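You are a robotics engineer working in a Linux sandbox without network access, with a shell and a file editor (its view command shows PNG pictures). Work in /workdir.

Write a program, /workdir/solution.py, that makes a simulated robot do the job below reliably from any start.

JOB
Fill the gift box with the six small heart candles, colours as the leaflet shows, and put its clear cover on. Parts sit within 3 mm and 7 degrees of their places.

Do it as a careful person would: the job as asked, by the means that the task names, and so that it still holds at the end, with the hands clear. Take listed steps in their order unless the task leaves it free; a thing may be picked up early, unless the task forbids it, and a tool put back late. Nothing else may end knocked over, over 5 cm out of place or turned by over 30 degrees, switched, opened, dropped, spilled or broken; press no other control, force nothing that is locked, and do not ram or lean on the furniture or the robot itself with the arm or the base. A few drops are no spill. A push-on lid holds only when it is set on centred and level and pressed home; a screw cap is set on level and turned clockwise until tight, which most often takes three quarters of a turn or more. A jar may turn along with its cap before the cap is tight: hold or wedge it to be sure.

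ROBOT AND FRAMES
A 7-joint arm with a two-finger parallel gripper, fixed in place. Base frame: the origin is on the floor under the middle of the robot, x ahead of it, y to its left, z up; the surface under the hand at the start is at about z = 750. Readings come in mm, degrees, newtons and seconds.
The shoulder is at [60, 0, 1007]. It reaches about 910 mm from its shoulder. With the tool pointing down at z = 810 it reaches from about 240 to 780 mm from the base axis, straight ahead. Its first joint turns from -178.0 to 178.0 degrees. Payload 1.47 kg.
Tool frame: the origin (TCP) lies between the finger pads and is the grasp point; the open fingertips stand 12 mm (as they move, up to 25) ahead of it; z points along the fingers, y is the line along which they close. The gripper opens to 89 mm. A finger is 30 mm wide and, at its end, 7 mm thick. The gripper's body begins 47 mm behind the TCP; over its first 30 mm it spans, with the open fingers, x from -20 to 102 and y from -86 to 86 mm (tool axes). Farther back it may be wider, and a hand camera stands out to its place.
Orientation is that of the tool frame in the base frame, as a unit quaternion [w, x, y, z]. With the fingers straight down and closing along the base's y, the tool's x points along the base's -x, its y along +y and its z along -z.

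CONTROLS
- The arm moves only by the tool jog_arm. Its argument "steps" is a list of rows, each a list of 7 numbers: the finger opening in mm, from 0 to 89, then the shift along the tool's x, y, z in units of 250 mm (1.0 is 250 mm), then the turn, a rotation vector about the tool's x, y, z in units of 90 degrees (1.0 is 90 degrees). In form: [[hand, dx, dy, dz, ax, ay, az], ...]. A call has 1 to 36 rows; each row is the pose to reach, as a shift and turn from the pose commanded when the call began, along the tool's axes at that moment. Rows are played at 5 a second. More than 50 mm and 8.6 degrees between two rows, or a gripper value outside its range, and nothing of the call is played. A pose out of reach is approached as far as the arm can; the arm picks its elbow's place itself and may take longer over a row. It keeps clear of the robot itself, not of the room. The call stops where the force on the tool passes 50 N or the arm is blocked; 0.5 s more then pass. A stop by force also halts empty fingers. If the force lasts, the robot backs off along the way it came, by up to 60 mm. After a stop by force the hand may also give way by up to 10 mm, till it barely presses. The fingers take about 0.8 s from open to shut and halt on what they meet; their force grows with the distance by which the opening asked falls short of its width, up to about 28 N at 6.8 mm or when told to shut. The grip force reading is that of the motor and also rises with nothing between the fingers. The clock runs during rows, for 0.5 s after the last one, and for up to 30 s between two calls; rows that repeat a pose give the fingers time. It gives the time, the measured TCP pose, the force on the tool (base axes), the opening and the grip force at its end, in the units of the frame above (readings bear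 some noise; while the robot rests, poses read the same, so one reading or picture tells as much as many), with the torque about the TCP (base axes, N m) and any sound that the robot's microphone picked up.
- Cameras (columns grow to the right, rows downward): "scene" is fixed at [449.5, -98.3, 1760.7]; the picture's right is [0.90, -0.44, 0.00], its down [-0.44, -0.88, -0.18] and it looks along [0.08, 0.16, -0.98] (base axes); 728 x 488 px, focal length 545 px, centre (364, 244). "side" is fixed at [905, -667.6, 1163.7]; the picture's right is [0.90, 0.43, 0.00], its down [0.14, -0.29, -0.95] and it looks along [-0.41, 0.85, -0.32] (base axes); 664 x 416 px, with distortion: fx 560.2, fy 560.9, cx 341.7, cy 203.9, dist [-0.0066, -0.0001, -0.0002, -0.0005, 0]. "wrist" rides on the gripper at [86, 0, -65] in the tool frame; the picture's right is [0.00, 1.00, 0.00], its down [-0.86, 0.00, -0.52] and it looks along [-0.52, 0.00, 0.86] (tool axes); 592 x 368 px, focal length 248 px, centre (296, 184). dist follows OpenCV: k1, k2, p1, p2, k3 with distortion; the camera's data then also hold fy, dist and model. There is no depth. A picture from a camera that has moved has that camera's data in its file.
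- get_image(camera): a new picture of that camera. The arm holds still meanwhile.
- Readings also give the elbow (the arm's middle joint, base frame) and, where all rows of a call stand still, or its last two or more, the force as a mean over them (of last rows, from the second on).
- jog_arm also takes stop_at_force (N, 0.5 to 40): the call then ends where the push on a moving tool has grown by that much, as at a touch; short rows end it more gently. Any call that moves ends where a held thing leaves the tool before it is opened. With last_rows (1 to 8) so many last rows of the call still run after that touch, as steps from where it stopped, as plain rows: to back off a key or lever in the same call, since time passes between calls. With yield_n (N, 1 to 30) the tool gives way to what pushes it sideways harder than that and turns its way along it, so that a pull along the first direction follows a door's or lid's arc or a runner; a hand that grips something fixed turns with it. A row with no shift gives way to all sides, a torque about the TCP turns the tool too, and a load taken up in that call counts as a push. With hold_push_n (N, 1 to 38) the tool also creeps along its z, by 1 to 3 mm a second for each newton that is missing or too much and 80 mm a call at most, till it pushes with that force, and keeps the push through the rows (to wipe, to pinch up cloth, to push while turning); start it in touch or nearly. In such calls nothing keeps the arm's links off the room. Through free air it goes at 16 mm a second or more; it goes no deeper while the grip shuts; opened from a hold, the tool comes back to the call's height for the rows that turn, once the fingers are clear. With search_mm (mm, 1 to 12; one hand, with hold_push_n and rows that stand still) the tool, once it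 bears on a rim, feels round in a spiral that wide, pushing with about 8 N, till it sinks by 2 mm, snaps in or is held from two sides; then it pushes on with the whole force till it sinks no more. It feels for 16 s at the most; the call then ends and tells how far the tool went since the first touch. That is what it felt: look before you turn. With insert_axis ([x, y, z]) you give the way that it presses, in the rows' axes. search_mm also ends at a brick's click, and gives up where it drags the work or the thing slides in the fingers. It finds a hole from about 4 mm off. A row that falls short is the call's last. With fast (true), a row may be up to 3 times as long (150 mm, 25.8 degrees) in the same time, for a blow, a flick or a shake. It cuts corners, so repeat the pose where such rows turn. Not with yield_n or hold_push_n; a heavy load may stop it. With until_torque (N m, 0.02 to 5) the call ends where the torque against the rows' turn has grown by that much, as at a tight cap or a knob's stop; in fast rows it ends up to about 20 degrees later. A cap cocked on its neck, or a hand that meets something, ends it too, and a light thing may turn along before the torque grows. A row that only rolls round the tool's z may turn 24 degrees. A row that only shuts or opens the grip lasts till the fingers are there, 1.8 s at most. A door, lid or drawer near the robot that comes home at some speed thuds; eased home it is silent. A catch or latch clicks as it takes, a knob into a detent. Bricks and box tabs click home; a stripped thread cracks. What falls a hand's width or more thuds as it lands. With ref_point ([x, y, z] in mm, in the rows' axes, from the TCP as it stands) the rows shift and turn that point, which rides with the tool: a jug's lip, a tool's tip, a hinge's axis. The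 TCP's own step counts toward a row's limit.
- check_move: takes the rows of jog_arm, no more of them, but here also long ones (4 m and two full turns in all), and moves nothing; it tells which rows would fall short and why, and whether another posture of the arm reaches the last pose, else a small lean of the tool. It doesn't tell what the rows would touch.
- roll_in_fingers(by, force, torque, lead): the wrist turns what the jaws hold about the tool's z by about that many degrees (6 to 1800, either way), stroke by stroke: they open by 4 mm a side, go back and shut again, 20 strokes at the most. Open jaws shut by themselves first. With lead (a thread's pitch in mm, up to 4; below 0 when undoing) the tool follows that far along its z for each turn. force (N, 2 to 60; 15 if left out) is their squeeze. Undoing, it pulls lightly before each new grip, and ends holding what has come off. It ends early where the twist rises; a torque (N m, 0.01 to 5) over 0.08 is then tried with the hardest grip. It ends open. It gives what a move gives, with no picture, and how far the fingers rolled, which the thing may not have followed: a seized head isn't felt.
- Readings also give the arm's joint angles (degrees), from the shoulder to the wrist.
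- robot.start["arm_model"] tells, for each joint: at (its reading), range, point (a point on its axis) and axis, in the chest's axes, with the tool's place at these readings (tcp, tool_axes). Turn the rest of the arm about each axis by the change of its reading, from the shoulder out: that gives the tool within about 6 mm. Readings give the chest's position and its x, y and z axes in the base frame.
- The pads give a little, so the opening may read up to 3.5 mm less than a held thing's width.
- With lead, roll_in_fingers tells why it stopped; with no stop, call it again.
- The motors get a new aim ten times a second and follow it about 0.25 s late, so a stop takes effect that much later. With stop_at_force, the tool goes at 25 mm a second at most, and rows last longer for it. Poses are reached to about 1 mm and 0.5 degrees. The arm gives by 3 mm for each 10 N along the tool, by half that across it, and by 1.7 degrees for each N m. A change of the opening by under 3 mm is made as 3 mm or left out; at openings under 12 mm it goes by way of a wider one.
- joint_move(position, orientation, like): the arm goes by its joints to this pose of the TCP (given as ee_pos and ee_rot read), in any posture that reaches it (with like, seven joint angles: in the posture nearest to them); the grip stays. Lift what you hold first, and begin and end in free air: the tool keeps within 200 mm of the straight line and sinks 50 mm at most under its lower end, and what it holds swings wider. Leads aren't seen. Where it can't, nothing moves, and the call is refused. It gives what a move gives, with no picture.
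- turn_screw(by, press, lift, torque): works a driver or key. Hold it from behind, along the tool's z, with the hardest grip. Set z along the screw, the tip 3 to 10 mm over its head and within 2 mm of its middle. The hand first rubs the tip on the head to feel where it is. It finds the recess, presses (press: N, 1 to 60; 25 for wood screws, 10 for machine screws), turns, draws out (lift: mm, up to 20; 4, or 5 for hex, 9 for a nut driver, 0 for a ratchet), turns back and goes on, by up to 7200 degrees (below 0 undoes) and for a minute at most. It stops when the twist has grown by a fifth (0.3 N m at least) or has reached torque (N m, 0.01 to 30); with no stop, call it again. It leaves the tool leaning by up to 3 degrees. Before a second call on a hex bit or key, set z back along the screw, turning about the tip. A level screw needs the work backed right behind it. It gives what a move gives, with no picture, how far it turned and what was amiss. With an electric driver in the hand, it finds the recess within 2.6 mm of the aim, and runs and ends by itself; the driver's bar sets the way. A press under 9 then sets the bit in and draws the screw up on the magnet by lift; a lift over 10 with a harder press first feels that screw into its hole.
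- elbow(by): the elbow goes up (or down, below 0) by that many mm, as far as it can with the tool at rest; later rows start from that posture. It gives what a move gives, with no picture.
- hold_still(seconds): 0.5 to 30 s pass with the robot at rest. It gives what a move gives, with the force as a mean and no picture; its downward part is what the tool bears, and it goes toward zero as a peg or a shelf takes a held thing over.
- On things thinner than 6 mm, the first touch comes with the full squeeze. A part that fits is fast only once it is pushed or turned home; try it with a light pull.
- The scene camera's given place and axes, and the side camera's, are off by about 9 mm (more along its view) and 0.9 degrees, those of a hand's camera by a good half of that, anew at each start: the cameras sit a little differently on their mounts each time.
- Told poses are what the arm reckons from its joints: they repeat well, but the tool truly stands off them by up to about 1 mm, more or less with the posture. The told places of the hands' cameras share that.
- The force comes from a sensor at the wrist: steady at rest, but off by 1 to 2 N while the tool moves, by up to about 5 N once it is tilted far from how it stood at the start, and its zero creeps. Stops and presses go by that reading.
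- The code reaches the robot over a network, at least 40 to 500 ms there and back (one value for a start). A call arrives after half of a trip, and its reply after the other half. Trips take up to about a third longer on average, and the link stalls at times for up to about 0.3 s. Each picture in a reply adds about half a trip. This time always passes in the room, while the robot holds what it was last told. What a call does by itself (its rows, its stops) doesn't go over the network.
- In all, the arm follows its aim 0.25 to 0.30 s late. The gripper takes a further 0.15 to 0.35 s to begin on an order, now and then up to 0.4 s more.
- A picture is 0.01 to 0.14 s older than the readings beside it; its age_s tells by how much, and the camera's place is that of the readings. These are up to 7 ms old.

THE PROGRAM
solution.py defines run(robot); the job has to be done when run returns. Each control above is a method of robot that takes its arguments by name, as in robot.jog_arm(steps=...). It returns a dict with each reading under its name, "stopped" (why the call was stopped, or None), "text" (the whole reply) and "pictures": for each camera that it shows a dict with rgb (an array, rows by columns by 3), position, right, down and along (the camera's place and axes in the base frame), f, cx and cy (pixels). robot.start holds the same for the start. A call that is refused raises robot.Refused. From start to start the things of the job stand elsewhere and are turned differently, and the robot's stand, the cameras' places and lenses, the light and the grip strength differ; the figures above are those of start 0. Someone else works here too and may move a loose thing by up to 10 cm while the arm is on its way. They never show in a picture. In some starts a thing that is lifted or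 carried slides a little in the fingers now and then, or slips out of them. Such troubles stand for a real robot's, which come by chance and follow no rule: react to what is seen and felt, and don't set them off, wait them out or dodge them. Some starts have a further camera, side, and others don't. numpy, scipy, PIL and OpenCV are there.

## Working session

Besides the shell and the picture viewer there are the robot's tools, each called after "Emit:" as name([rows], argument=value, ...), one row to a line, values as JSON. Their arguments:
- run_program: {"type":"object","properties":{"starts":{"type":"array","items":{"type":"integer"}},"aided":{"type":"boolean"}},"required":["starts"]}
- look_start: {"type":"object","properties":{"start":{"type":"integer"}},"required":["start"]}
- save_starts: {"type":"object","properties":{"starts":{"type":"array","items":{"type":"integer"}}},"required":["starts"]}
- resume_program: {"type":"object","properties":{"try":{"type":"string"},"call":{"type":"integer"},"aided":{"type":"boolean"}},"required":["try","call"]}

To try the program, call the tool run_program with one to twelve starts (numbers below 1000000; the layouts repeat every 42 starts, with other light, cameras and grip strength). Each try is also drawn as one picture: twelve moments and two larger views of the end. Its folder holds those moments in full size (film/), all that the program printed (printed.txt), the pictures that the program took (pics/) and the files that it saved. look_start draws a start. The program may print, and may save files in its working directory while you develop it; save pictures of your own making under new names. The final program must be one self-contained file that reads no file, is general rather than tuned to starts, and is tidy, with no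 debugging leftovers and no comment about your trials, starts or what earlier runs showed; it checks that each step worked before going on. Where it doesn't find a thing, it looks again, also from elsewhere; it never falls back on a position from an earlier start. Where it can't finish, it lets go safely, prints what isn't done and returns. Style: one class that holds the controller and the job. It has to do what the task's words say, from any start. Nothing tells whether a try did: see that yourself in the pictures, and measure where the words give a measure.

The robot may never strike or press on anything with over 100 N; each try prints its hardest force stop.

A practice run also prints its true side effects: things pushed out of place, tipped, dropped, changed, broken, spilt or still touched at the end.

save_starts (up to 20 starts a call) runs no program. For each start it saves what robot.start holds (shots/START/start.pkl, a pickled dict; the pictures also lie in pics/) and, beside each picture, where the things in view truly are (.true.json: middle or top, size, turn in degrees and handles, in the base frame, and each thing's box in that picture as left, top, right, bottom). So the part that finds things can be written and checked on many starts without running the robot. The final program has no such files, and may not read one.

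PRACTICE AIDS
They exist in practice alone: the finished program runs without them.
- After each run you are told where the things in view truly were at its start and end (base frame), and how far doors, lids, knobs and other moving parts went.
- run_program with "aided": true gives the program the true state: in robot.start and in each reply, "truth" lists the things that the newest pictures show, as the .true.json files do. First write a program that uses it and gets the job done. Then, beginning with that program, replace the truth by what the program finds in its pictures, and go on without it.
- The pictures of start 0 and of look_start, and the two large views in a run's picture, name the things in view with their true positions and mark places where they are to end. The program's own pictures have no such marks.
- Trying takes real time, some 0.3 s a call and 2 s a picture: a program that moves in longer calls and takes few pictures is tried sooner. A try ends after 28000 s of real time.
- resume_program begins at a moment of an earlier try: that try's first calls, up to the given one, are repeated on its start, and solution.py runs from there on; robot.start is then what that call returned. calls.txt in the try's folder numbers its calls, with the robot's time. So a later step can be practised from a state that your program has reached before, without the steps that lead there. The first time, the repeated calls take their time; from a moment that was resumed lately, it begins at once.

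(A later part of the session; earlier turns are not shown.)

```bash
cd /workdir/dev && sed -n 420,900p job.py
```

```text
                errors = dot(view.f * rays + view.centre - seen.pixels, seen.normals)[:, 0]
                by_place = np.c_[seen.normals, -dot(rays, seen.normals)] * view.f / local[:, 2:]
                by_thing = by_place @ eye[:3, :3]
                slopes = scale * np.c_[by_thing, np.cross(points, by_thing), -by_place, np.cross(by_place, local)]
                weights = seen.weights / (1 + (errors / max(0.7, 2 * np.median(abs(errors)))) ** 2)
                hessian += slopes.T @ (slopes * weights[:, None])
                gradient += slopes.T @ (errors * weights)
            step = -np.linalg.solve(hessian, gradient)
            moved += step
            changes = [pose_of(*part[:3], *np.degrees(part[:2:-1])) for part in np.split(step * scale, 2)]
            pose, self.mount = pose @ pivot @ changes[0] @ inv(pivot), self.mount @ changes[1]
        return pose

    def parts(self, kind):
        """What a thing is measured by. The cover blurs the box's edges, so a full box's candles count too."""
        inside = self.pockets if kind == "box" and len(self.filled) == len(POCKETS) else []
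        return [(kind, np.eye(4))] + [(pocket.kind, pocket.pose) for pocket in inside]

    def support(self, view, kind, pose):
        seen = [self.match(view, part, pose @ place, 2) for part, place in self.parts(kind)]
        return np.mean([part.support for part in seen if part.sight > 0.25] or [0])

    def fits(self, view, kind, pose):
        return self.support(view, kind, pose) > (0.6 if kind in COLOURS else 0.5)

    @staticmethod
    def distinct(found, count, angle):
        """The first poses of a search that are turned well apart."""
        poses = []
        for _, pose in found:
            if len(poses) < count and all(apart(pose, other)[1] > angle for other in poses):
                poses.append(pose)
        return poses

    def find(self, view, kind, near, span, rough=False):
        """The pose of a thing that stands on the table within span of near, or None. Only in a rough search
        may its outline fail to fit."""
        step, turn = (3, 12) if kind in COLOURS else (5, 4) if kind == "cover" else (7, 6)
        mark = self.mark(kind)[0]
        turns = pose_of(yaw=np.arange(0, 180 if kind in ("box", "cover") else 360, turn))
        found = self.search([view], kind, lattice(np.r_[near[:2], TABLE] + mark, span, 0, step), turns)
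        poses, free = [], rough and view.wrist and kind == "box"
        for pose, rise in product(self.distinct(found, 3 if kind in COLOURS else 1, 70),
                                  range(-16, 17, 8) if free else [0]):
            turns = pose_of(yaw=yaw_of(pose) + turn * np.linspace(-1, 1, 5))
            places = lattice(pose[:3, 3] + mark + (0, 0, rise), step + abs(rise), 0, step / 2)
            for score, pose in self.search([view], kind, places, turns)[:1]:
                if kind == "box" and self.box.pose is not None:
                    pose = self.turned_like(pose, self.box.pose)
                if score > (0.62 if kind == "leaflet" else 0.45):
                    fitted = self.fit(kind, pose, [view], FREE, 8) if free else self.fit(kind, pose, [view], FLAT, 4)
                    poses += [fitted] if self.fits(view, kind, fitted) else [pose] if rough else []
        return max(poses, key=lambda pose: self.support(view, kind, pose), default=None)

    def find_askew(self, views, kind, near):
        """The pose of a candle or the cover that may lie any way, from several views, or None."""
        if kind == "cover":
            places = lattice(np.r_[near[:2], TABLE + COVER[2] + 26], 50, 24, 6)
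            turns = pose_of(0, 0, 0, *np.meshgrid(np.arange(0, 180, 4), (-12, 0, 12), (-14, 0, 14)))
        else:
            places = lattice(np.r_[near[:2], TABLE + 36], 90, 24, 6)
            core = block((-9, 9), (-9, 9), (-6, 6), step=12)
            solid = sum(self.sample(view.classes[kind] * view.open, self.project(view, places[:, None] + core)).mean(1)
                        for view in views)
            best = places[(solid > solid.max() - 0.15) & (norm(places - places[solid.argmax()], axis=1) < 30)]
            places = lattice(best.mean(0), 8, 8, 4)
            leans = [pose_of(yaw=way, pitch=lean) @ pose_of(yaw=-way) for lean in range(0, 91, 18)
                     for way in np.linspace(0, 360, 1 + int(16 * np.sin(np.radians(lean))), endpoint=False)]
            turns = np.array(leans)[:, None] @ pose_of(yaw=np.arange(0, 360, 24))
        found = self.search(views, kind, places, turns.reshape(-1, 4, 4))
        middle = pose_of(*self.mark(kind)[0])
        poses = [self.fit(kind, pose, views, FREE, 6, middle) for pose in self.distinct(found, 24, 12)]
        scores = [np.mean([self.support(view, kind, pose) for view in views]) for pose in poses]
        if not poses or max(scores) < 0.42:
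            return None
        pose = poses[np.argmax(scores)]
        if kind == "cover":
            return self.turned_like(pose, self.cover.pose)
        return max(pose, capsized(pose), key=lambda pose: sum(self.wick(view, kind, pose) for view in views))

    def wick(self, view, colour, pose):
        """Above 0 where a wick shows on a candle's top, below 0 where that face is plainly bare, else 0.
        From above it breaks the wax's hue; from the side it is a thin pale line."""
        top = pose @ pose_of(z=CANDLE_HEIGHT + 1.5)
        facing = unit(self.camera(view)[:3, 3] - top[:3, 3]) @ top[:3, 2]
        spot = lattice(np.zeros(3), 6.3, 0, 0.7) if facing > 0.65 else lattice(np.array([0, 0, 3]), 2.5, 2.5, 0.8)
        pixels = self.project(view, carried(top, spot[norm(spot[:, :2], axis=1) < 6.5]))
        if facing < -0.15 or self.sample(view.open, pixels).min() < 0.99:
            return 0
        if facing > 0.65:
            shade = self.sample(view.shades[colour], pixels)
            return min(0.7 - shade.min() / max(np.median(shade), 0.1), 0.3)
        lines = cv2.morphologyEx(np.log(view.image), cv2.MORPH_TOPHAT, np.ones((5, 5)))
        return np.clip(self.sample(lines, pixels).max() - 0.2, 0, 0.3)

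    def way_round(self, view, kind, pose):
        """Above 0 where the pockets or the bow's loops lie as pose has them, below 0 where reversed."""
        scores = []
        for turned in (pose, pose @ pose_of(yaw=180)):
            if kind == "cover":
                loops = at_height(list(product((-21, -19, 19, 21), (11, 12))), COVER[2] + 9)
                pixels = self.project(view, carried(turned, loops))
                scores.append(self.sample(view.classes["red"] * view.open, pixels).mean() / 2)
            else:
                points, normals = heart(36)
                rims = np.vstack([points + 2 * normals + (x, y, INSERT[2]) for x, y in POCKETS])
                slope = cv2.blur(np.hypot(*np.gradient(view.shades["box"])), (3, 3)) * view.open
                scores.append(np.log(self.sample(slope, self.project(view, carried(turned, rims))).mean() + 1e-3))
        return scores[0] - scores[1]

    # ---- Keeping track of the table ----

    def observe(self, camera="wrist"):
        view = self.look(camera)
        self.take_in(view)
        return view

    def take_in(self, view):
        """Measures what a calibrated wrist picture shows; other pictures only tell where to look."""
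        exact = view.wrist and self.calibrated
        for thing in (self.box, self.leaflet, self.cover):
            if thing is self.held or thing.askew or (thing is self.cover and self.seat.filled):
                continue
            if exact and thing.pose is not None:
                self.track(view, thing)
            elif not thing.sure:
                pose = self.find(view, thing.kind, self.middle, 550, rough=True)
                thing.pose = thing.pose if pose is None else pose
        if self.held is None:
            self.track_candles(view, exact)
        if exact:
            self.map_table(view)
            self.read_plan(view)

    def track(self, view, thing):
        """Follows the box, the leaflet or the cover."""
        kind, sight = thing.kind, self.match(view, thing.kind, thing.pose, 1).sight
        if sight < 0.25 or norm(self.camera(view)[:3, 3] - thing.pose[:3, 3]) > 420:
            return
        pose = self.fit(kind, thing.pose, [view], FLAT if sight > 0.45 else SHIFTED, 3)
        for shift in [(0, 0), *rectangle(6, 6)] if kind == "box" and sight > 0.45 else ():
            # The top and the foot of a wall lie close together, and a fit can take one for the other.
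            other = self.fit(kind, on_table(thing.pose) @ pose_of(*shift), [view], LEVEL, 4)
            if self.support(view, kind, other) > self.support(view, kind, pose) + 0.05:
                pose = other
        if (thing.sure or kind == "box" and sight > 0.45) and self.fits(view, kind, pose):
            thing.pose, thing.sure = pose, True
        elif sight > 0.45:
            pose = self.find(view, kind, thing.pose[:3, 3], 130, rough=kind == "cover")
            thing.sure = False
            if pose is not None and kind != "leaflet":
                pose = self.turned_like(pose, thing.pose)
                score = self.way_round(view, kind, pose)
                if score < -0.25 and (kind == "cover" or not self.filled):
                    pose = pose @ pose_of(yaw=180)
            if pose is not None and kind != "cover":
                thing.pose, thing.sure = pose, True
            elif pose is not None and abs(score) > 0.4 and self.fits(view, kind, pose):
                self.enter(thing, pose, view)
            elif pose is not None:
                thing.pose = pose

    @staticmethod
    def turned_like(pose, other):
        """The pose or its half turn, whichever is nearer to the other."""
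        return pose if apart(pose, other)[1] < 90 else pose @ pose_of(yaw=180)

    def enter(self, thing, pose, view):
        """Notes a part's pose as flat on the table. It is sure once a view from another side agrees, unless it
        may lean on the box or has been in doubt too often."""
        side = unit(self.camera(view)[:3, 3] - pose[:3, 3])
        leaning = thing.checks > 3 or self.over_box(carried(pose, self.load_points(thing.kind)), 8).any()
        if thing.seen_from is None or (leaning and not thing.sure) or not within(pose, thing.pose, 4.5, 9):
            thing.sure, thing.seen_from = False, side
        elif norm(side - thing.seen_from) > 0.35:
            thing.sure = True
        thing.pose = pose

    def enter_askew(self, thing, pose):
        thing.pose, thing.sure, thing.askew = pose, True, True
        if thing is not self.cover:
            self.candles = [other for other in self.candles if other.kind != thing.kind
                            or norm(other.pose[:2, 3] - pose[:2, 3]) > (20 if other.sure else 60)] + [thing]

    @staticmethod
    def doubt(thing):
        thing.sure, thing.askew, thing.seen_from = False, False, None

    def expect(self, thing, pose):
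        """Notes that a part is to be looked for under a pose."""
        thing.pose, thing.checks = on_table(pose), 0
        self.doubt(thing)
        if thing is not self.cover:
            self.candles.append(thing)

    def over_box(self, points, margin=0):
        return (abs(carried(inv(self.box.pose), points)[:, :2]) < np.divide(INSERT[:2], 2) + margin).all(1)

    def unclaimed(self, view, colour, candles, margin):
        """The part of a view where a colour belongs neither to these candles nor to anything but a candle."""
        bodies = [carried(candle.pose, self.solids(colour)[0]) for candle in candles if candle.kind == colour]
        bodies += [carried(self.goal(pocket), self.solids(colour)[0])
                   for pocket in self.filled if pocket.kind == colour]
        if self.leaflet.pose is not None:
            bodies.append(carried(self.leaflet.pose, on_sheet(list(product(SHEET[:2], SHEET[2:])))))
        if self.cover.pose is not None and colour == "red":
            bodies.append(carried(self.cover.pose, block((-30, 30), (-18, 18), (COVER[2], BOW[2]))))
        mask = view.open.copy()
        for body in bodies:
            self.blank(view, mask, body, margin)
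        return mask

    def track_candles(self, view, exact):
        """Drops the loose candles that are gone and notes each patch of wax."""
        for candle in list(self.candles):
            pixels = self.project(view, carried(candle.pose, at_height(heart(12)[0] * 0.6, 12)))
            if exact and self.sample(view.open, pixels).min() > 0.99:
                if self.sample(view.classes[candle.kind], pixels).mean() < 0:
                    self.forget(candle)

        camera, (rows, columns) = self.camera(view), np.indices(view.open.shape)
        rays = np.dstack([(columns - view.centre[0]) / view.f, (rows - view.centre[1]) / view.f,
                          np.ones(rows.shape)]) @ camera[:3, :3].T
        depth = (camera[2, 3] - TABLE - 12) / np.maximum(-rays[..., 2], 1e-3)
        spots = camera[:3, 3] + rays * depth[..., None] - (0, 0, 12)
        near = depth * norm(rays, axis=2) < (450 if exact else 1800)
        for colour in COLOURS:
            loose = self.unclaimed(view, colour, [candle for candle in self.candles if candle.askew], 3 if exact else 8)
            mask = np.uint8(view.classes[colour] * loose * near > 0)
            mask = cv2.morphologyEx(mask, cv2.MORPH_CLOSE, np.ones((5, 5)))
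            radius = cv2.distanceTransform(np.pad(mask, 1), cv2.DIST_L2, 3)[1:-1, 1:-1] * depth / view.f
            while radius.max() > 12:
                spot = spots[np.unravel_index(radius.argmax(), radius.shape)]
                self.blank(view, radius, spot + block((-28, 28), (-28, 28), (0, 24), step=60), 1)
                self.note_candle(view, colour, spot, exact)

    def note_candle(self, view, colour, spot, exact):
        """Enters a patch of wax in the list of loose candles."""
        ring = spot + heart(24)[0] * 2.2
        ground = np.maximum(view.classes["table"], view.classes["pale"]) * view.open
        if self.sample(ground, self.project(view, ring)).mean() < 0.1 or norm(spot - self.middle) > 520:
            return
        pose = self.find(view, colour, spot, 12, rough=not exact)
        if self.behind(spot) > (WALL - 70 if pose is None else WALL - 5):
            return
        gaps = [norm(candle.pose[:2, 3] - spot[:2]) if candle.kind == colour else np.inf for candle in self.candles]
        if min(gaps, default=np.inf) < (32 if exact else 45):
            candle = self.candles[np.argmin(gaps)]
        else:
            candle = self.thing(colour, pose_of(*spot) if pose is None else pose)
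            self.candles.append(candle)
        if exact and not candle.askew:
            if pose is not None:
                self.enter(candle, pose, view)
            elif self.match(view, colour, candle.pose, 1).sight > 0.95:
                candle.sure = False

    def forget(self, candle):
        self.candles = [other for other in self.candles if other is not candle]

    def known(self, kind):
        return [thing for thing in (self.box, self.cover, *self.candles)
                if thing.kind == kind and thing.pose is not None]

    def behind(self, points):
        """How far points lie behind the leaflet's plan."""
        if self.leaflet.pose is None:
            return np.zeros(np.shape(points)[:-1])
        return (points - self.leaflet.pose[:3, 3]) @ self.leaflet.pose[:3, 1]

    def read_plan(self, view):
        """Reads the colour for each pocket from the leaflet's view from above."""
        if self.pockets or not self.leaflet.sure:
            return
        spots = np.array([on_sheet(rectangle(7, 7) + middle) for middle in PLAN_HEARTS])
        pixels = self.project(view, carried(self.leaflet.pose, spots))
        scores = np.array([self.sample(ink * view.open, pixels).mean(1) for ink in view.inks])
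        if scores.max(0).min() > 0.4:
            plan = [COLOURS[k] for k in scores.argmax(0)]
            self.pockets = [self.place(colour, x, y, POCKET_FLOOR) for colour, (x, y) in zip(plan, POCKETS)]
            print("The leaflet shows", ", ".join(plan[:3]), "behind", ", ".join(plan[3:]))

    @staticmethod
    def solids(kind):
        """The corners of the convex bodies that make up a thing."""
        if kind in COLOURS:
            prisms = [(heart(24)[0], CANDLE_HEIGHT), (rectangle(14, 14), WICK)]
        else:
            prisms = [(rectangle(*size[:2]), size[2]) for size in ((BASE, INSERT) if kind == "box" else (COVER, BOW))]
        return [np.vstack([at_height(outline, 0), at_height(outline, height)]) for outline, height in prisms]

    def cell_of(self, points):
        return np.clip(np.round((points[..., :2] - self.middle[:2]) / CELL + CELLS / 2), 0, CELLS - 1).astype(np.int32)

    def footprint(self, points):
        return cv2.fillConvexPoly(np.zeros((CELLS, CELLS), np.uint8), cv2.convexHull(self.cell_of(points)), 1)

    def map_table(self, view):
        """Marks where the table's top is seen, or lies under a known thing."""
        shown = self.sample(view.classes["table"] * view.open, self.project(view, self.cells)) > 0
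        self.table |= shown & (norm(self.cells - self.camera(view)[:3, 3], axis=2) < 650)
        for thing in (self.box, self.cover, *self.candles):
            if (thing.sure or thing.seen_from is not None) and thing is not self.held:
                size = dict(box=BASE, cover=COVER).get(thing.kind, (CANDLE_WIDTH,) * 2)
                self.table |= self.footprint(carried(thing.pose, at_height(rectangle(size[0] + 24, size[1] + 24), 0)))

    def terrain(self, without=None):
        """Heights of all that the hand must keep off: a close map and one with room to spare."""
        heights, clutter = np.zeros((CELLS, CELLS), np.float32), np.zeros_like(self.table)
        disc = cv2.getStructuringElement(cv2.MORPH_ELLIPSE, (15, 15))
        table, behind = cv2.morphologyEx(self.table, cv2.MORPH_OPEN, disc), self.behind(self.cells)
        if table.any():
            clutter = self.footprint(self.cells[table > 0]) & (1 - table) & (behind > -120)
        if self.leaflet.pose is not None:
            sheet = self.footprint(carried(self.leaflet.pose, at_height(list(product(SHEET[:2], (-45, 200))), 0)))
            ramp = (behind - on_sheet([(0, -PLAN_RISE)])[0, 1] + 2) * np.tan(np.radians(LEAN))
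            heights = np.float32(np.maximum(sheet * ramp, 0))
            clutter &= 1 - cv2.dilate(sheet, disc, iterations=2)
        heights = np.maximum(heights, cv2.morphologyEx(clutter, cv2.MORPH_OPEN, disc) * np.float32(150))

        things = [(thing.kind, thing.pose) for thing in (self.box, self.cover, *self.candles)
                  if thing.pose is not None and thing is not without]
        for kind, pose in things + [(pocket.kind, self.goal(pocket)) for pocket in self.filled]:
            for solid in self.solids(kind):
                corners = carried(pose, solid)
                heights = np.maximum(heights, self.footprint(corners) * np.float32(corners[:, 2].max() - TABLE))
        close, roomy = (np.where(behind > WALL, 700, cv2.dilate(heights, room)) for room in (np.ones((3, 3)), disc))
        return SimpleNamespace(close=close, roomy=roomy, table=cv2.erode(table, disc))

    def under(self, chart, poses, points):
        """The chart's values under points that ride on poses, and the points' heights."""
        places = carried(poses, points)
        cells = self.cell_of(places)
        return chart[cells[..., 1], cells[..., 0]], places[..., 2] - TABLE

    def headroom(self, chart, poses, points):
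        ground, heights = self.under(chart, poses, points)
        return (heights - ground).min(-1)

    # ---- What the arm and hand can do ----

    @property
    def hand(self):
        pose = np.eye(4)
        pose[:3, :3] = Rotation.from_quat(np.roll(self.state["ee_rot"], -1)).as_matrix()
        pose[:3, 3] = self.state["ee_pos"]
        return pose @ FLIP

    @staticmethod
    def finger_parts(opening):
        tip, inner = -fingertip(opening), opening / 2
        parts = [block((-15, 15), (inner, inner + 7), (tip, tip + 9), step=10),
                 block((-15, 15), (inner, inner + 13), (tip + 9, tip + 45), step=13),
                 block((-18, 18), (inner, inner + 42), (tip + 45, 85))]
        return [part * (1, side, 1) for part in parts for side in (1, -1)]

    @staticmethod
    def body_points():
        return np.vstack([block((-38, 38), (-52, 52), (47, 150), step=26),
                          block((38, 105), (-18, 18), (47, 95), step=18),
                          block((-66, -38), (-18, 18), (85, 125), step=20),
                          block((-55, 55), (-55, 55), (150, 300), step=55)])

    def hand_points(self, opening):
        return np.vstack([*self.finger_parts(opening), self.body_points()])

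    @staticmethod
    def load_points(kind):
        if kind == "cover":
            return block((-COVER[0] / 2, COVER[0] / 2), (-COVER[1] / 2, COVER[1] / 2), (0, 0), step=20)
        return np.vstack([np.zeros(3), heart(12)[0], at_height(heart(12)[0], CANDLE_HEIGHT)])

    def posture(self, hands):
        """The stretch of the arm, the bend of the wrist and its roll, with the elbow up."""
        down = -hands[..., :3, 2]
        flange = hands[..., :3, 3] - WRIST_LENGTH * down - self.shoulder
        aside = unit(dot(flange, down) * down - flange)
        for _ in range(10):
            wrist = flange + WRIST_OFFSET * aside
            stretch, out = norm(wrist, axis=-1, keepdims=True), unit(wrist)
            cosine = (FOREARM ** 2 + stretch ** 2 - UPPER_ARM ** 2) / (2 * FOREARM * stretch)
            dip = np.arccos(np.clip(cosine, -1, 1)) + np.radians(FOREARM_BEND)
            forearm = np.cos(dip) * out - np.sin(dip) * unit((0, 0, 1) - out[..., 2:] * out)
            aside = unit(aside + unit(dot(forearm, down) * down - forearm))
        bend = np.arccos(np.clip(dot(forearm, down), -1, 1)) * -np.sign(dot(aside, out * (1, 1, 0)))
        roll = np.arctan2(dot(np.cross(-aside, hands[..., :3, 0]), down), dot(-aside, hands[..., :3, 0]))
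        return stretch[..., 0], np.degrees(bend[..., 0]), np.degrees(roll[..., 0])

    def strain(self, hands):
        """A cost for nearing the arm's limits; infinite past them."""
        stretch, bend, roll = self.posture(hands)
        cost = np.maximum([(stretch - 610) / 12, (34 - bend) / 6, (abs(roll) - 135) / 12], 0).sum(0)
        return np.where((stretch < 636) & (stretch > 260) & (bend > 18) & (abs(roll) < 163), cost, np.inf)

    def grip_cost(self, hands, opening, terrain):
        """The cost of bringing the hand straight down to each of these poses."""
        slant = np.degrees(np.arcsin(np.minimum(abs(hands[..., 2, 1]), 1)))
        able = (slant < 20) & (lean_of(hands) < 65)
        cost = np.where(able, (slant / 6) ** 2, np.inf)
        cost[able] += np.maximum(self.strain(hands[able]), self.strain(raised(hands[able], HOVER)))
        able = np.isfinite(cost)
        fingers, body = np.vstack(self.finger_parts(opening)), self.body_points()
        clear = (self.headroom(terrain.close, hands[able], fingers) > 0.5) & (
            self.headroom(terrain.close, hands[able], body) > 12)
        tight = [self.headroom(terrain.roomy, hands[able], part) < room for part, room in ((fingers, 0), (body, 10))]
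        cost[able] += np.where(clear, tight[0] + 3.0 * tight[1], np.inf)
        return cost

    def heading(self, points):
        """The direction from the shoulder to points."""
        x, y = np.moveaxis(points[..., :2] - self.shoulder[:2], -1, 0)
        return np.degrees(np.arctan2(y, x))

    def unwound(self, hand):
        """A hand pose's coordinates with its yaw counted as the wrist's roll allows."""
        values, outward = coordinates(hand), self.heading(hand[:3, 3])
        values[3] = outward + (values[3] - outward + 180) % 360 - 180
        return values

    @staticmethod
    def subdivide(corners, step):
        rows = [corners[0]]
        for a, b in zip(corners, corners[1:]):
            count = int(np.ceil(max(norm(b[:3] - a[:3]) / step, norm(b[3:] - a[3:]) / 7.5)))
            rows += list(np.linspace(a, b, count + 1)[1:])
        return np.array(rows)

    def route(self, start, goal, terrain, opening, load=None):
        """Hand poses from start to goal that pass over everything, or None. load: a held thing's points."""
        a, b = self.unwound(start), self.unwound(goal)
        points = self.hand_points(opening) if load is None else np.vstack([self.hand_points(opening), load])

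        def follow(*between):
            rows = self.subdivide([a, *between, b], 30)
            if not np.isfinite(self.strain(pose_of(*rows.T))).all():
                return np.inf, None
            needed = rows[:, 2] + np.maximum(14 - self.headroom(terrain.roomy, pose_of(*rows.T), points), 0)
            gaps = abs(np.subtract.outer(*[np.arange(len(rows))] * 2))
            rows[:, 2] = (needed - 20 * np.maximum(gaps - 1, 0)).max(1)
            poses = pose_of(*self.subdivide([a, *rows, b], 40).T)
            if abs(np.diff(self.posture(poses)[2], prepend=self.posture(start)[2])).max() > 45:
                return np.inf, None
            cost = len(poses) / 10 + self.strain(poses).max()
            if load is not None:
                cost += (self.under(terrain.table, poses, load.mean(0)[None])[0] == 0).sum()
            return cost, poses

        best = follow()
        if best[0] > 5 + max(self.strain(np.array([start, goal]))):
            outward = self.heading(np.array([a[:3], b[:3]]))
            for angle, radius, level in product(np.linspace(*outward, 3), (380, 460, 540, 620), (1, 0)):
                spot = self.shoulder + pose_of(yaw=angle)[:3, 0] * radius
                turns = [np.r_[spot[:2], max(a[2], b[2]), end[3], end[4:] * level] for end in (a, b)]
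                best = min(best, follow(*turns), follow(np.mean(turns, 0)), key=lambda way: way[0])
        return best[1] if np.isfinite(best[0]) else None

    # ---- Moving ----

    def jog(self, hands, **guard):
        """Plays hand poses as rows; tells whether they ran to their end."""
        for first in range(0, len(hands), 20):
            local = inv(self.hand @ FLIP) @ np.array(hands[first:first + 20]) @ FLIP
            turns = Rotation.from_matrix(local[:, :3, :3]).as_rotvec(degrees=True)
            rows = np.c_[np.full(len(local), self.opening), local[:, :3, 3] / 250, turns / 90]
            self.state = self.robot.jog_arm(steps=rows.tolist(), **guard)
            if self.held and ("left the tool" in str(self.state["stopped"])
                              or self.state["grip_width"] < self.opening + 5):
                self.lose()
            if self.state["stopped"]:
                return False
        return True

    def lose(self):
        """Notes that the held thing has fallen, so that it is looked for under the hand."""
        thing, self.held = self.held, None
        self.expect(thing, self.hand @ thing.in_hand)
        raise RuntimeError("it slipped out of the fingers")

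    def line(self, goal, step):
        start, end = coordinates(self.hand), coordinates(goal)
        end[3] = start[3] + (end[3] - start[3] + 180) % 360 - 180
```

```bash
cd /workdir/dev && sed -n 900,1401p job.py
```

```text
        end[3] = start[3] + (end[3] - start[3] + 180) % 360 - 180
        return list(pose_of(*self.subdivide([start, end], step)[1:].T))

    def run_through(self, hands):
        if not self.jog([*hands, hands[-1]]):
            raise RuntimeError(f"the arm was stopped: {self.state['stopped']}")
        distance, angle = apart(self.hand, hands[-1])
        if distance > 4 or angle > 3:
            raise RuntimeError("the arm did not reach its goal")

    def shift(self, goal):
        self.run_through(self.line(goal, 20))

    def lower(self, goal, force, step=4):
        """Goes down until it touches something; tells how far above the goal that was."""
        self.jog(self.line(goal, step), stop_at_force=force)
        return self.hand[2, 3] - goal[2, 3]

    def set_fingers(self, opening):
        self.opening = float(np.clip(opening, 0, WIDE_OPEN))
        self.jog([self.hand] * 4)

    @property
    def width(self):
        return max(self.opening, self.state["grip_width"])

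    def load(self):
        return carried(self.held.in_hand, self.load_points(self.held.kind)) if self.held else None

    def bulk(self):
        """Points of the hand as it is now, and of what it holds."""
        return np.vstack([self.hand_points(self.width), *([self.load()] if self.held else [])])

    def back_off(self):
        """Lifts the hand off the table, then takes the shortest step to a pose from which routes can begin."""
        self.jog(self.line(raised(self.hand, max(TABLE + 80 - self.hand[2, 3], 1)), 20))
        steps = np.array(list(product(*[range(-75, 76, 15)] * 2, range(0, 61, 15), (-8, 0, 8))))
        steps = steps[np.argsort(norm(steps, axis=1))]
        hands = pose_of(*(coordinates(self.hand) + np.c_[steps, np.zeros((len(steps), 2))]).T)
        free = self.headroom(self.terrain(self.held).roomy, hands, self.bulk()) > 14
        free &= np.isfinite(self.strain(hands))
        if free.any():
            self.lower(hands[free.argmax()], 8, 10)

    def cross(self, goal):
        """Goes over everything to a pose."""
        hands = self.route(self.hand, goal, self.terrain(self.held), self.width, self.load())
        if hands is None:
            raise RuntimeError("there is no clear way for the arm")
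        self.run_through(list(hands[1:]))

    def travel(self, goal):
        """Crosses to a pose, after setting right an arm that has twisted or dropped its elbow."""
        if not self.held and abs(self.state["joint angles"][2]) > 75:
            self.rise_clear()
            self.stand_by()
        outward = pose_of(yaw=self.heading(carried(self.hand, np.array([[0, 0, WRIST_LENGTH]]))[0]))
        if abs((self.state["elbow"] - self.shoulder) @ outward[:3, 1]) > 110:
            self.state = self.robot.elbow(by=200)
        self.cross(goal)

    def stand_by(self, turn=0, radius=480, roll=0):
        """Goes by the joints to a pose high over the table's front, turned aside from its middle."""
        outward = self.heading(self.middle) + turn
        spot = self.shoulder + pose_of(yaw=outward)[:3, 0] * radius
        tool = pose_of(*spot[:2], TABLE + 270, outward + roll) @ FLIP
        turn = np.roll(Rotation.from_matrix(tool[:3, :3]).as_quat(), 1)
        self.state = self.robot.joint_move(position=tool[:3, 3].tolist(), orientation=turn.tolist(),
                                           like=[float(outward), 0.0, 0.0, 110.0, 0.0, 75.0, float(-roll)])

    def visit(self, target, distance=230, yaw=None, tilt=0):
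        """Brings the wrist camera to look at a point, as near to the given yaw and tilt as it can."""
        outward = self.heading(target)
        wanted = self.unwound(self.hand)[3] if yaw is None else outward + yaw
        yaws, tilts, distances = (grid.ravel() for grid in np.meshgrid(
            outward + np.arange(-150, 151, 15), np.arange(-10, 51, 10), distance + np.array([0, 40, 80])))
        hands = pose_of(yaw=yaws, pitch=-tilts)
        aims = carried(self.lens @ self.mount, distances[:, None] * unit(np.array([0, -0.2, 1])))
        hands[:, :3, 3] = target - (hands[:, :3, :3] @ aims[..., None])[..., 0]
        terrain, points = self.terrain(self.held), self.bulk()
        cost = abs(yaws - wanted) / 30 + abs(tilts - tilt) / 10 + (distances - distance) / 40 + self.strain(hands)
        cost[self.headroom(terrain.roomy, hands, points) < (25 if self.calibrated else 60)] = np.inf
        for k in np.argsort(cost)[:8]:
            if np.isfinite(cost[k]) and self.route(self.hand, hands[k], terrain, self.width, self.load()) is not None:
                return self.travel(hands[k])
        raise RuntimeError("there is no place to look from")

    def rise_clear(self):
        """Takes the empty hand up and in, away from the table."""
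        here = self.unwound(self.hand)
        if here[2] < TABLE + 240:
            outward = self.heading(here[:3])
            spot = self.shoulder + pose_of(yaw=outward)[:3, 0] * 420
            self.cross(pose_of(*spot[:2], TABLE + 270, np.clip(here[3], outward - 120, outward + 120)))

    # ---- Surveying ----

    def survey(self, found):
        """Looks over the whole table, from one place after another, until found() holds."""
        self.rise_clear()
        for camera, *stand in (("scene", -65, 330), ("scene", 75, 330),
                               ("wrist", 0, 400, 150), ("wrist", 35, 400, 150), ("wrist", -35, 400, 150)):
            self.stand_by(*stand)
            self.observe(camera)
            if found():
                break
        self.stand_by()

    def calibrate(self, twist):
        """Finds how the wrist camera truly sits, from views of the box from all round."""
        views, seeds = [], []
        for along, distance, yaw, tilt in ((0, 300, 0, 30), (40, 240, -100, 0), (0, 210, 0, 0), (-40, 240, 100, 0)):
            self.visit(carried(self.box.pose, np.array([[along, 0, INSERT[2]]]))[0], distance, yaw + twist, tilt)
            view = self.look()
            pose = self.find(view, "box", self.box.pose[:3, 3], 130, rough=True)
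            if pose is None or self.support(view, "box", pose) < 0.7:
                return
            self.box.pose = on_table(pose)
            if self.leaflet.pose is None:
                self.leaflet.pose = self.find(view, "leaflet", self.middle, 550, rough=True)
            views.append(view)
            seeds.append(inv(view.told) @ pose)
        pose = self.fit("box", self.box.pose, views, FLAT, 4, mount=MOUNT, seeds=seeds)
        if min(self.support(view, "box", pose) for view in views) < 0.7:
            self.mount = np.eye(4)
            return
        if sum(self.way_round(view, "box", pose) for view in views) < 0:
            pose = pose @ pose_of(yaw=180)
        self.box.pose, self.box.sure, self.calibrated = pose, True, True
        for view in views:
            self.take_in(view)

    def prepare(self):
        """Finds the parts, calibrates the wrist camera and reads the leaflet."""
        for twist in (0, 20, -20, 40):
            self.survey(lambda: self.box.pose is not None and self.leaflet.pose is not None)
            if self.box.pose is not None:
                self.calibrate(twist)
            if self.calibrated:
                break
        else:
            raise RuntimeError("the box could not be found and measured")
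        for yaw in (0, -50, 50, 0):
            if not self.pockets and self.leaflet.pose is not None:
                self.visit(carried(self.leaflet.pose, on_sheet([(0, -18)]))[0], 280, yaw, 40)
                self.observe()
            if not self.pockets and not self.leaflet.sure:
                self.survey(lambda: self.leaflet.pose is not None)
        if not self.pockets:
            raise RuntimeError("the leaflet could not be read")

    def confirm(self, thing, attempt=0):
        """Looks at a thing from near by and from several sides, until it is measured, flat or askew."""
        kind, here = thing.kind, self.unwound(self.hand)[3] - self.heading(self.hand[:3, 3])
        measured, views = [other for other in self.known(kind) if other.sure], []
        twist = (0, 35, -35)[(attempt + thing.checks) % 3]
        thing.checks += 1
        for yaw in sorted(twist + np.array([-110, 0, 110]), key=lambda yaw: abs(yaw - here)):
            self.visit(thing.pose[:3, 3] + (0, 0, 20), *((210, yaw, -10) if kind in COLOURS else (270, yaw)))
            views.append(copy(self.observe()))
            others = [other for other in self.known(kind) if not any(other is each for each in measured)]
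            gaps = [norm(other.pose[:3, 3] - thing.pose[:3, 3]) for other in others]
            thing = others[np.argmin(gaps)] if min(gaps, default=np.inf) < 150 else thing
            if thing.sure:
                return
        if kind in COLOURS:
            for view in views:
                view.open = self.unclaimed(view, kind, [candle for candle in self.candles if candle.sure], 1)
        pose = None if thing is self.box else self.find_askew(views, kind, thing.pose[:3, 3])
        self.forget(thing)
        if pose is not None:
            self.enter_askew(thing, pose)
            if thing.checks <= 3 and within(pose, on_table(pose), 2.5, 4):
                thing.pose, thing.askew, thing.seen_from = on_table(pose), False, pose[:3, 2]

    def locate(self, kind):
        """The measured things of a kind; those in doubt are looked at, those missing are looked for."""
        wanted = sum(pocket.kind == kind and not pocket.filled for pocket in self.pockets) or 1

        def sure():
            return [thing for thing in self.known(kind) if thing.sure]

        for attempt in range(3):
            for turn in range(4):
                doubtful = [thing for thing in self.known(kind) if not thing.sure]
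                if doubtful and len(sure()) < wanted:
                    self.confirm(min(doubtful, key=lambda thing: apart(thing.pose, self.hand)[0]), turn)
            if len(sure()) >= (1 if attempt else wanted):
                return sure()
            if attempt < 2:
                self.survey(lambda: len(self.known(kind)) >= wanted)
        raise RuntimeError(f"no {self.name(kind)} could be found")

    # ---- Choosing grips ----

    @staticmethod
    def grips(kind):
        """Hand poses in a thing's frame, with their widths, their costs and what they add for a final fit."""
        if kind == "cover":
            turns = range(-135, 181, 45)
        else:
            turns = [side + aside for side in (-90, 90) for aside in range(-40, 41, 10)]
        found = []
        for turn, tilt in product(turns, range(-20, 56, 5)):
            pose, aslant = pose_of(yaw=turn, pitch=-tilt), abs(abs(turn) - 90)
            if kind == "cover":
                width, lowest, contact = {0: 50, 45: 46, 90: 28}[aslant], COVER[2] + 2.5, np.array([0, 2.0, 0])
                cost, final = aslant / 22, np.inf if aslant == 45 else aslant / 5
            else:
                width, lowest, contact = CANDLE_WIDTH, 13 - min(abs(tilt) / 15, 1.3), pinch(turn)[0]
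                cost, final = (aslant / 25) ** 2, 0.3 * (turn < 0)
            tip = fingertip(width)
            pose[:2, 3] = (contact - pose[:3, :3] @ (-np.clip(tilt / 3, -7, 7), 0, 5 - tip))[:2]
            pose[2, 3] = lowest - min((pose[:3, :3] @ (x, 0, -tip))[2] for x in (-15, 15))
            found.append((pose, width, cost + abs(tilt) / 8 + (tilt / 30) ** 2, final))
        return [np.array(column) for column in zip(*found)]

    @staticmethod
    def grips_all_round():
        """Hand poses for a candle that may lie any way, and their costs by how much of its rim the pads hold."""
        tilts, asides, depths = (grid.ravel() for grid in np.meshgrid(
            np.arange(-180, 180, 7.5), (-8, -4, 0, 4, 8), (-2, 1, 4, 8)))
        tip, rim = fingertip(CANDLE_WIDTH), at_height(np.zeros((10, 2)), np.linspace(-9, 9, 10))
        poses = pose_of(pitch=tilts) @ pose_of(asides, 0, tip - depths)
        x, _, z = carried(inv(poses), rim).T
        share = ((abs(x) < 13) & (z > 2 - tip)).mean(0)
        poses, costs = poses[share > 0.25], (4 * (1 - share) + (8 - depths) / 4 + abs(asides) / 8)[share > 0.25]
        pinches = [(turn, *pinch(turn)) for turn in range(0, 360, 15)]
        return (np.vstack([pose_of(*middle[:2], CANDLE_HEIGHT / 2, turn) @ poses for turn, middle, _ in pinches]),
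                np.concatenate([costs + offset / 4 for _, _, offset in pinches]))

    def rightings(self, grips, costs):
        """For each tilt of the hand, the best way to set down a candle that lay askew: the grip's index, the
        candle's pose on the table and the cost. One that lies upside down is first stood on its rim."""
        usable, ways = np.flatnonzero(np.isfinite(costs)), []
        fingers, body = np.vstack(self.finger_parts(CANDLE_WIDTH)), self.body_points()
        for tilt in range(-30, 61, 5) if len(usable) else ():
            hand = pose_of(pitch=-tilt)
            poses = hand @ inv(grips[usable])
            corners = carried(poses, self.solids("red")[0])
            foot, lean = np.c_[corners.mean(1)[:, :2], corners[..., 2].min(1)], lean_of(poses)
            on_rim = 6 + abs(lean - 90) / 3 + (corners[..., 2].mean(1) - foot[:, 2]) / 2
            cost = costs[usable] + (tilt / 30) ** 2 + np.select(
                [lean < 40, abs(lean - 90) < 11, lean > 160], [lean / 8, on_rim, 40], np.inf)
            lowest = min(carried(hand, fingers)[:, 2].min() - 2, carried(hand, body)[:, 2].min() - 12)
            cost[foot[:, 2] > lowest] = np.inf
            k = cost.argmin()
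            ways.append((usable[k], pose_of(*-foot[k]) @ poses[k], cost[k]))
        return ways

    def resting_places(self, kind, terrain, near):
        """Free poses on the table for a thing, the nearest first."""
        spots = self.cells[::20, ::20].reshape(-1, 3)
        spots = spots[terrain.table[::20, ::20].ravel() > 0]
        spots = spots[np.argsort(norm(spots - near, axis=1))]
        poses = pose_of(*spots.T[..., None], np.arange(0, 360, 20)).reshape(-1, 4, 4)
        points = self.load_points(kind) * (1.05 if kind == "cover" else 1.6)
        taken = (terrain.roomy > 0) | (terrain.table == 0)
        return poses[~self.under(taken, poses, points)[0].any(1)][:900]

    def options(self, thing, goal):
        """Ways to take a thing to a goal, or to rest it on the table where no grip serves both ends."""
        terrain, (grips, widths, costs, finals) = self.terrain(thing), self.grips(thing.kind)
        wide, narrow = widths.max() + 14, widths.max() + 6
        fitting = costs + finals + self.grip_cost(goal @ grips, narrow, terrain)
        final_grips, final_costs = grips[np.argsort(fitting)[:6]], np.sort(fitting)[:6]
        if thing.askew and thing is not self.cover:
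            grips, costs = self.grips_all_round()
            widths = np.full(len(grips), CANDLE_WIDTH)
            ways = self.rightings(grips, costs + self.grip_cost(thing.pose @ grips, wide, terrain))
        else:
            taking = self.grip_cost(thing.pose @ grips, wide, terrain)
            ways = [(k, np.eye(4), costs[k] + taking[k]) for k in np.argsort(costs + taking)[:12]]
        found = [] if thing.askew else [(taking[k] + fitting[k], k, None) for k in np.argsort(taking + fitting)[:10]]
        if not found or found[0][0] > 6:
            rests = self.resting_places(thing.kind, terrain, thing.pose[:3, 3])
            onward = norm(rests[:, :3, 3] - thing.pose[:3, 3], axis=1) / 200 + 5
            again = (final_costs + self.grip_cost(rests[:, None] @ final_grips, wide, terrain)).min(1)
            onward += np.minimum(again, 10) if thing.askew else again
            for k, laid, cost in ways:
                total = cost + onward + self.grip_cost(rests @ laid @ grips[k], wide, terrain)
                found += [(total[rest], k, rests[rest] @ laid) for rest in np.argsort(total)[:3]]
        return [SimpleNamespace(cost=cost, thing=thing, pose=grips[k], width=widths[k], opening=wide, rest=rest,
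                                terrain=terrain) for cost, k, rest in found if np.isfinite(cost)]

    def choose(self, things, goal):
        """The best option that the arm has a way for. What lies askew comes first; a candle that is hemmed in
        is treated like one that lies askew, which allows grips from all round."""
        things = [thing for thing in things if thing.askew] or things
        options = [option for thing in things for option in self.options(thing, goal)]
        for grip in sorted(options, key=lambda option: option.cost):
            target = goal if grip.rest is None else grip.rest
            ends = [raised(end @ grip.pose, HOVER) for end in (grip.thing.pose, target)]
            load = carried(inv(grip.pose), self.load_points(grip.thing.kind))
            if self.route(*ends, grip.terrain, grip.width, load) is not None:
                if self.route(self.hand, ends[0], self.terrain(), grip.opening) is not None:
                    return grip
        if things[0].askew or things[0] is self.cover:
            raise RuntimeError("it is out of reach")
        for thing in things:
            thing.askew = True
        return self.choose(things, goal)

    # ---- Handling ----

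    def approach(self, grip):
        """Brings the open hand over a thing; tells whether it lies there as thought."""
        thing, expected = grip.thing, grip.thing.pose
        self.opening = grip.opening
        self.travel(raised(expected @ grip.pose, HOVER))
        view = self.observe()
        if not any(other is thing and other.sure for other in self.known(thing.kind)):
            return False
        pose = self.fit(thing.kind, expected, [view], SETTLED, 4) if thing.askew else thing.pose
        if self.support(view, thing.kind, pose) < (0.3 if thing.askew else 0.5):
            self.doubt(thing)
        elif thing is not self.cover and not thing.askew and self.wick(view, thing.kind, pose) < 0:
            self.enter_askew(thing, capsized(pose))
        else:
            return within(pose, expected, 5, 8)
        return False

    def pick(self, grip):
        thing, pose = grip.thing, grip.thing.pose
        slack = 2 if thing.askew else 1
        self.shift(raised(pose @ grip.pose, 28))
        if self.lower(pose @ grip.pose, 6) > 2.5 * slack:
            raise RuntimeError("the fingers met something on their way down")
        self.set_fingers(grip.width - 16)
        if abs(self.state["grip_width"] - grip.width) > 4 * slack:
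            raise RuntimeError("the fingers did not close on it")
        view = self.look()
        if not thing.askew:
            pose = self.fit(thing.kind, pose, [view], FLAT)
            if grip.rest is None and not self.fits(view, thing.kind, pose):
                raise RuntimeError("it is not in the fingers as meant")
        thing.taken = thing.in_hand = inv(view.hand) @ pose
        self.held = thing
        self.forget(thing)
        self.shift(raised(self.hand, 25 * slack))

    def held_pose(self, view):
        """How the held thing lies in the fingers; its last pose stands unless another fits clearly better."""
        thing, grip = self.held, inv(self.held.in_hand)
        pivot = pose_of(*carried(grip, np.array([[0, 0, -18.0]]))[0], yaw_of(grip))
        poses = [view.hand @ thing.in_hand]
        poses += [self.fit(thing.kind, raised(poses[0], -by), [view], LOOSE, 5, pivot) for by in (0, 5, 10)]
        scores = np.array([self.support(view, thing.kind, pose) for pose in poses])
        if scores.max() < 0.6:
            raise RuntimeError("it has shifted too far in the fingers")
        pose = poses[np.argmax(scores + (0.12, 0, 0, 0))]
        # One picture tells distance poorly, but the thing cannot have risen in the fingers.
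        middle, first = (carried(each, self.mark(thing.kind)[0][None])[0] for each in (pose, view.hand @ thing.taken))
        eye = self.camera(view)[:3, 3]
        pose = pose_of(*self.on_level(eye, middle - eye, min(middle[2], first[2])) - middle) @ pose
        thing.in_hand = inv(view.hand) @ pose
        return pose

    def release(self):
        thing, self.held = self.held, None
        thing.pose = self.hand @ thing.in_hand
        self.doubt(thing)
        self.set_fingers(self.state["grip_width"] + 7)
        self.shift(raised(self.hand, HOVER))

    def put_down(self, rest):
        """Sets the held thing on the table."""
        thing = self.held
        self.travel(raised(rest, HOVER) @ inv(thing.in_hand))
        self.lower(raised(rest, -12) @ inv(thing.in_hand), 4)
        self.release()
        self.expect(thing, rest)
        self.observe()

    def insert(self, place):
        """Lines the held thing up over its place and seats it, with a nudge aside after each touch on the rim."""
        depth, touches = INSERT[2] - place.pose[2, 3], 0
        self.travel(raised(self.goal(place), depth + 18) @ inv(self.held.in_hand))
        for _ in range(16):
            view = self.observe()
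            if not self.box.sure:
                self.confirm(self.box)
                self.travel(raised(self.goal(place), depth + 18) @ inv(self.held.in_hand))
                continue
            goal = self.goal(place) @ pose_of(*NUDGES[touches])
            pose = self.held_pose(view)
            grasp = inv(pose) @ self.hand
            aside, angle = norm(pose[:2, 3] - goal[:2, 3]), apart(pose, goal)[1]
            if aside > 10 or angle > 10:
                self.travel(raised(goal, depth + 18) @ grasp)
            elif aside > 3 or angle > 3 or pose[2, 3] > goal[2, 3] + depth + 13:
                self.shift(raised(goal, max(pose[2, 3] - goal[2, 3], depth + 9)) @ grasp)
                self.shift(raised(goal, depth + 8) @ grasp)
            else:
                self.shift(raised(goal, depth + 4) @ grasp)
                if self.lower(raised(goal, -3) @ grasp, 3, 2) - 3 < depth / 2 - 1:
                    return self.release()
                self.shift(raised(self.hand, 8))
                touches += 1
                if touches == len(NUDGES):
                    break
        raise RuntimeError("it did not go into its place")

    def sits(self, view, place):
        pose = self.fit(place.kind, self.goal(place), [view], FLAT, 3)
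        return self.box.sure and self.fits(view, place.kind, pose) and within(pose, self.goal(place), 2.6, 6)

    def verify(self, places):
        """Looks whether the parts sit in these places; one that is not seen to counts as loose again."""
        view = self.observe()
        for yaw in (None, -70, 70, "done"):
            places = [place for place in places if not self.sits(view, place)]
            if places and yaw != "done":
                self.visit(np.mean([self.goal(place)[:3, 3] for place in places], 0), 220, yaw)
                view = self.observe()
        for place in places:
            print(f"The {self.name(place.kind)} is not seen to sit in its place.")
            place.filled = False
            self.expect(self.cover if place is self.seat else self.thing(place.kind), self.goal(place))

    def let_go(self):
        """Puts down whatever is held, on a free place if one is in reach, and lifts the open hand."""
        with suppress(*self.troubles):
            if self.held:
                self.back_off()
        if self.held:
            terrain, grip = self.terrain(self.held), inv(self.held.in_hand)
            rests = self.resting_places(self.held.kind, terrain, self.hand[:3, 3])
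            cost = self.grip_cost(rests @ grip, self.state["grip_width"] + 7, terrain)
            cost += norm(rests[:, :3, 3] - self.hand[:3, 3], axis=1) / 100
            for k in np.argsort(cost)[:3]:
                with suppress(*self.troubles):
                    if self.held and np.isfinite(cost[k]):
                        self.put_down(rests[k])
        with suppress(*self.troubles):
            if self.held:
                self.lower(raised(self.hand, TABLE + 25 - self.hand[2, 3]), 4)
                self.release()
        with suppress(*self.troubles):
            self.set_fingers(max(self.state["grip_width"] + 8, self.opening))
            self.back_off()

    # ---- The job ----

    def advance(self, place):
        """Takes a part one step toward its place: into it, or to where it can be gripped for it."""
        things = self.locate(place.kind)
        if not self.box.sure and not any(thing.askew for thing in things):
            return self.locate("box")
        for thing in things:
            if within(thing.pose, self.goal(place), 2.6, 6):
                place.filled = True
                return self.forget(thing)
        grip = self.choose(things, self.goal(place))
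        if not self.approach(grip):
            return
        self.pick(grip)
        if grip.rest is not None:
            return self.put_down(grip.rest)
        self.insert(place)
        place.filled = True
        self.verify([place])

    def fill(self, place):
        """Works on a place until its part sits there or the setbacks become too many."""
        setbacks = 0
        for _ in range(24):
            if place.filled or setbacks == 8:
                return
            try:
                self.advance(place)
            except self.troubles as trouble:
                print(f"Setback with the {self.name(place.kind)}: {trouble}")
                setbacks += 1
                self.let_go()
                for thing in self.known(place.kind):
                    if apart(thing.pose, self.hand)[0] < 250 or thing.askew:
                        self.doubt(thing)

    def work(self):
        try:
            self.prepare()
            for pocket in self.pockets:
                self.fill(pocket)
            self.verify(self.filled)
            for pocket in self.pockets:
                self.fill(pocket)
            if len(self.filled) == len(POCKETS):
                self.fill(self.seat)
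        except self.troubles as trouble:
            print(f"Stopped: {trouble}")
            self.let_go()
        with suppress(*self.troubles):
            self.rise_clear()
        if self.seat.filled:
            print("The box is filled and its cover is on.")
        else:
            print(f"Not done: {len(POCKETS) - len(self.filled)} of the candles, and the cover.")


def run(robot):
    GiftBoxJob(robot).work()
```

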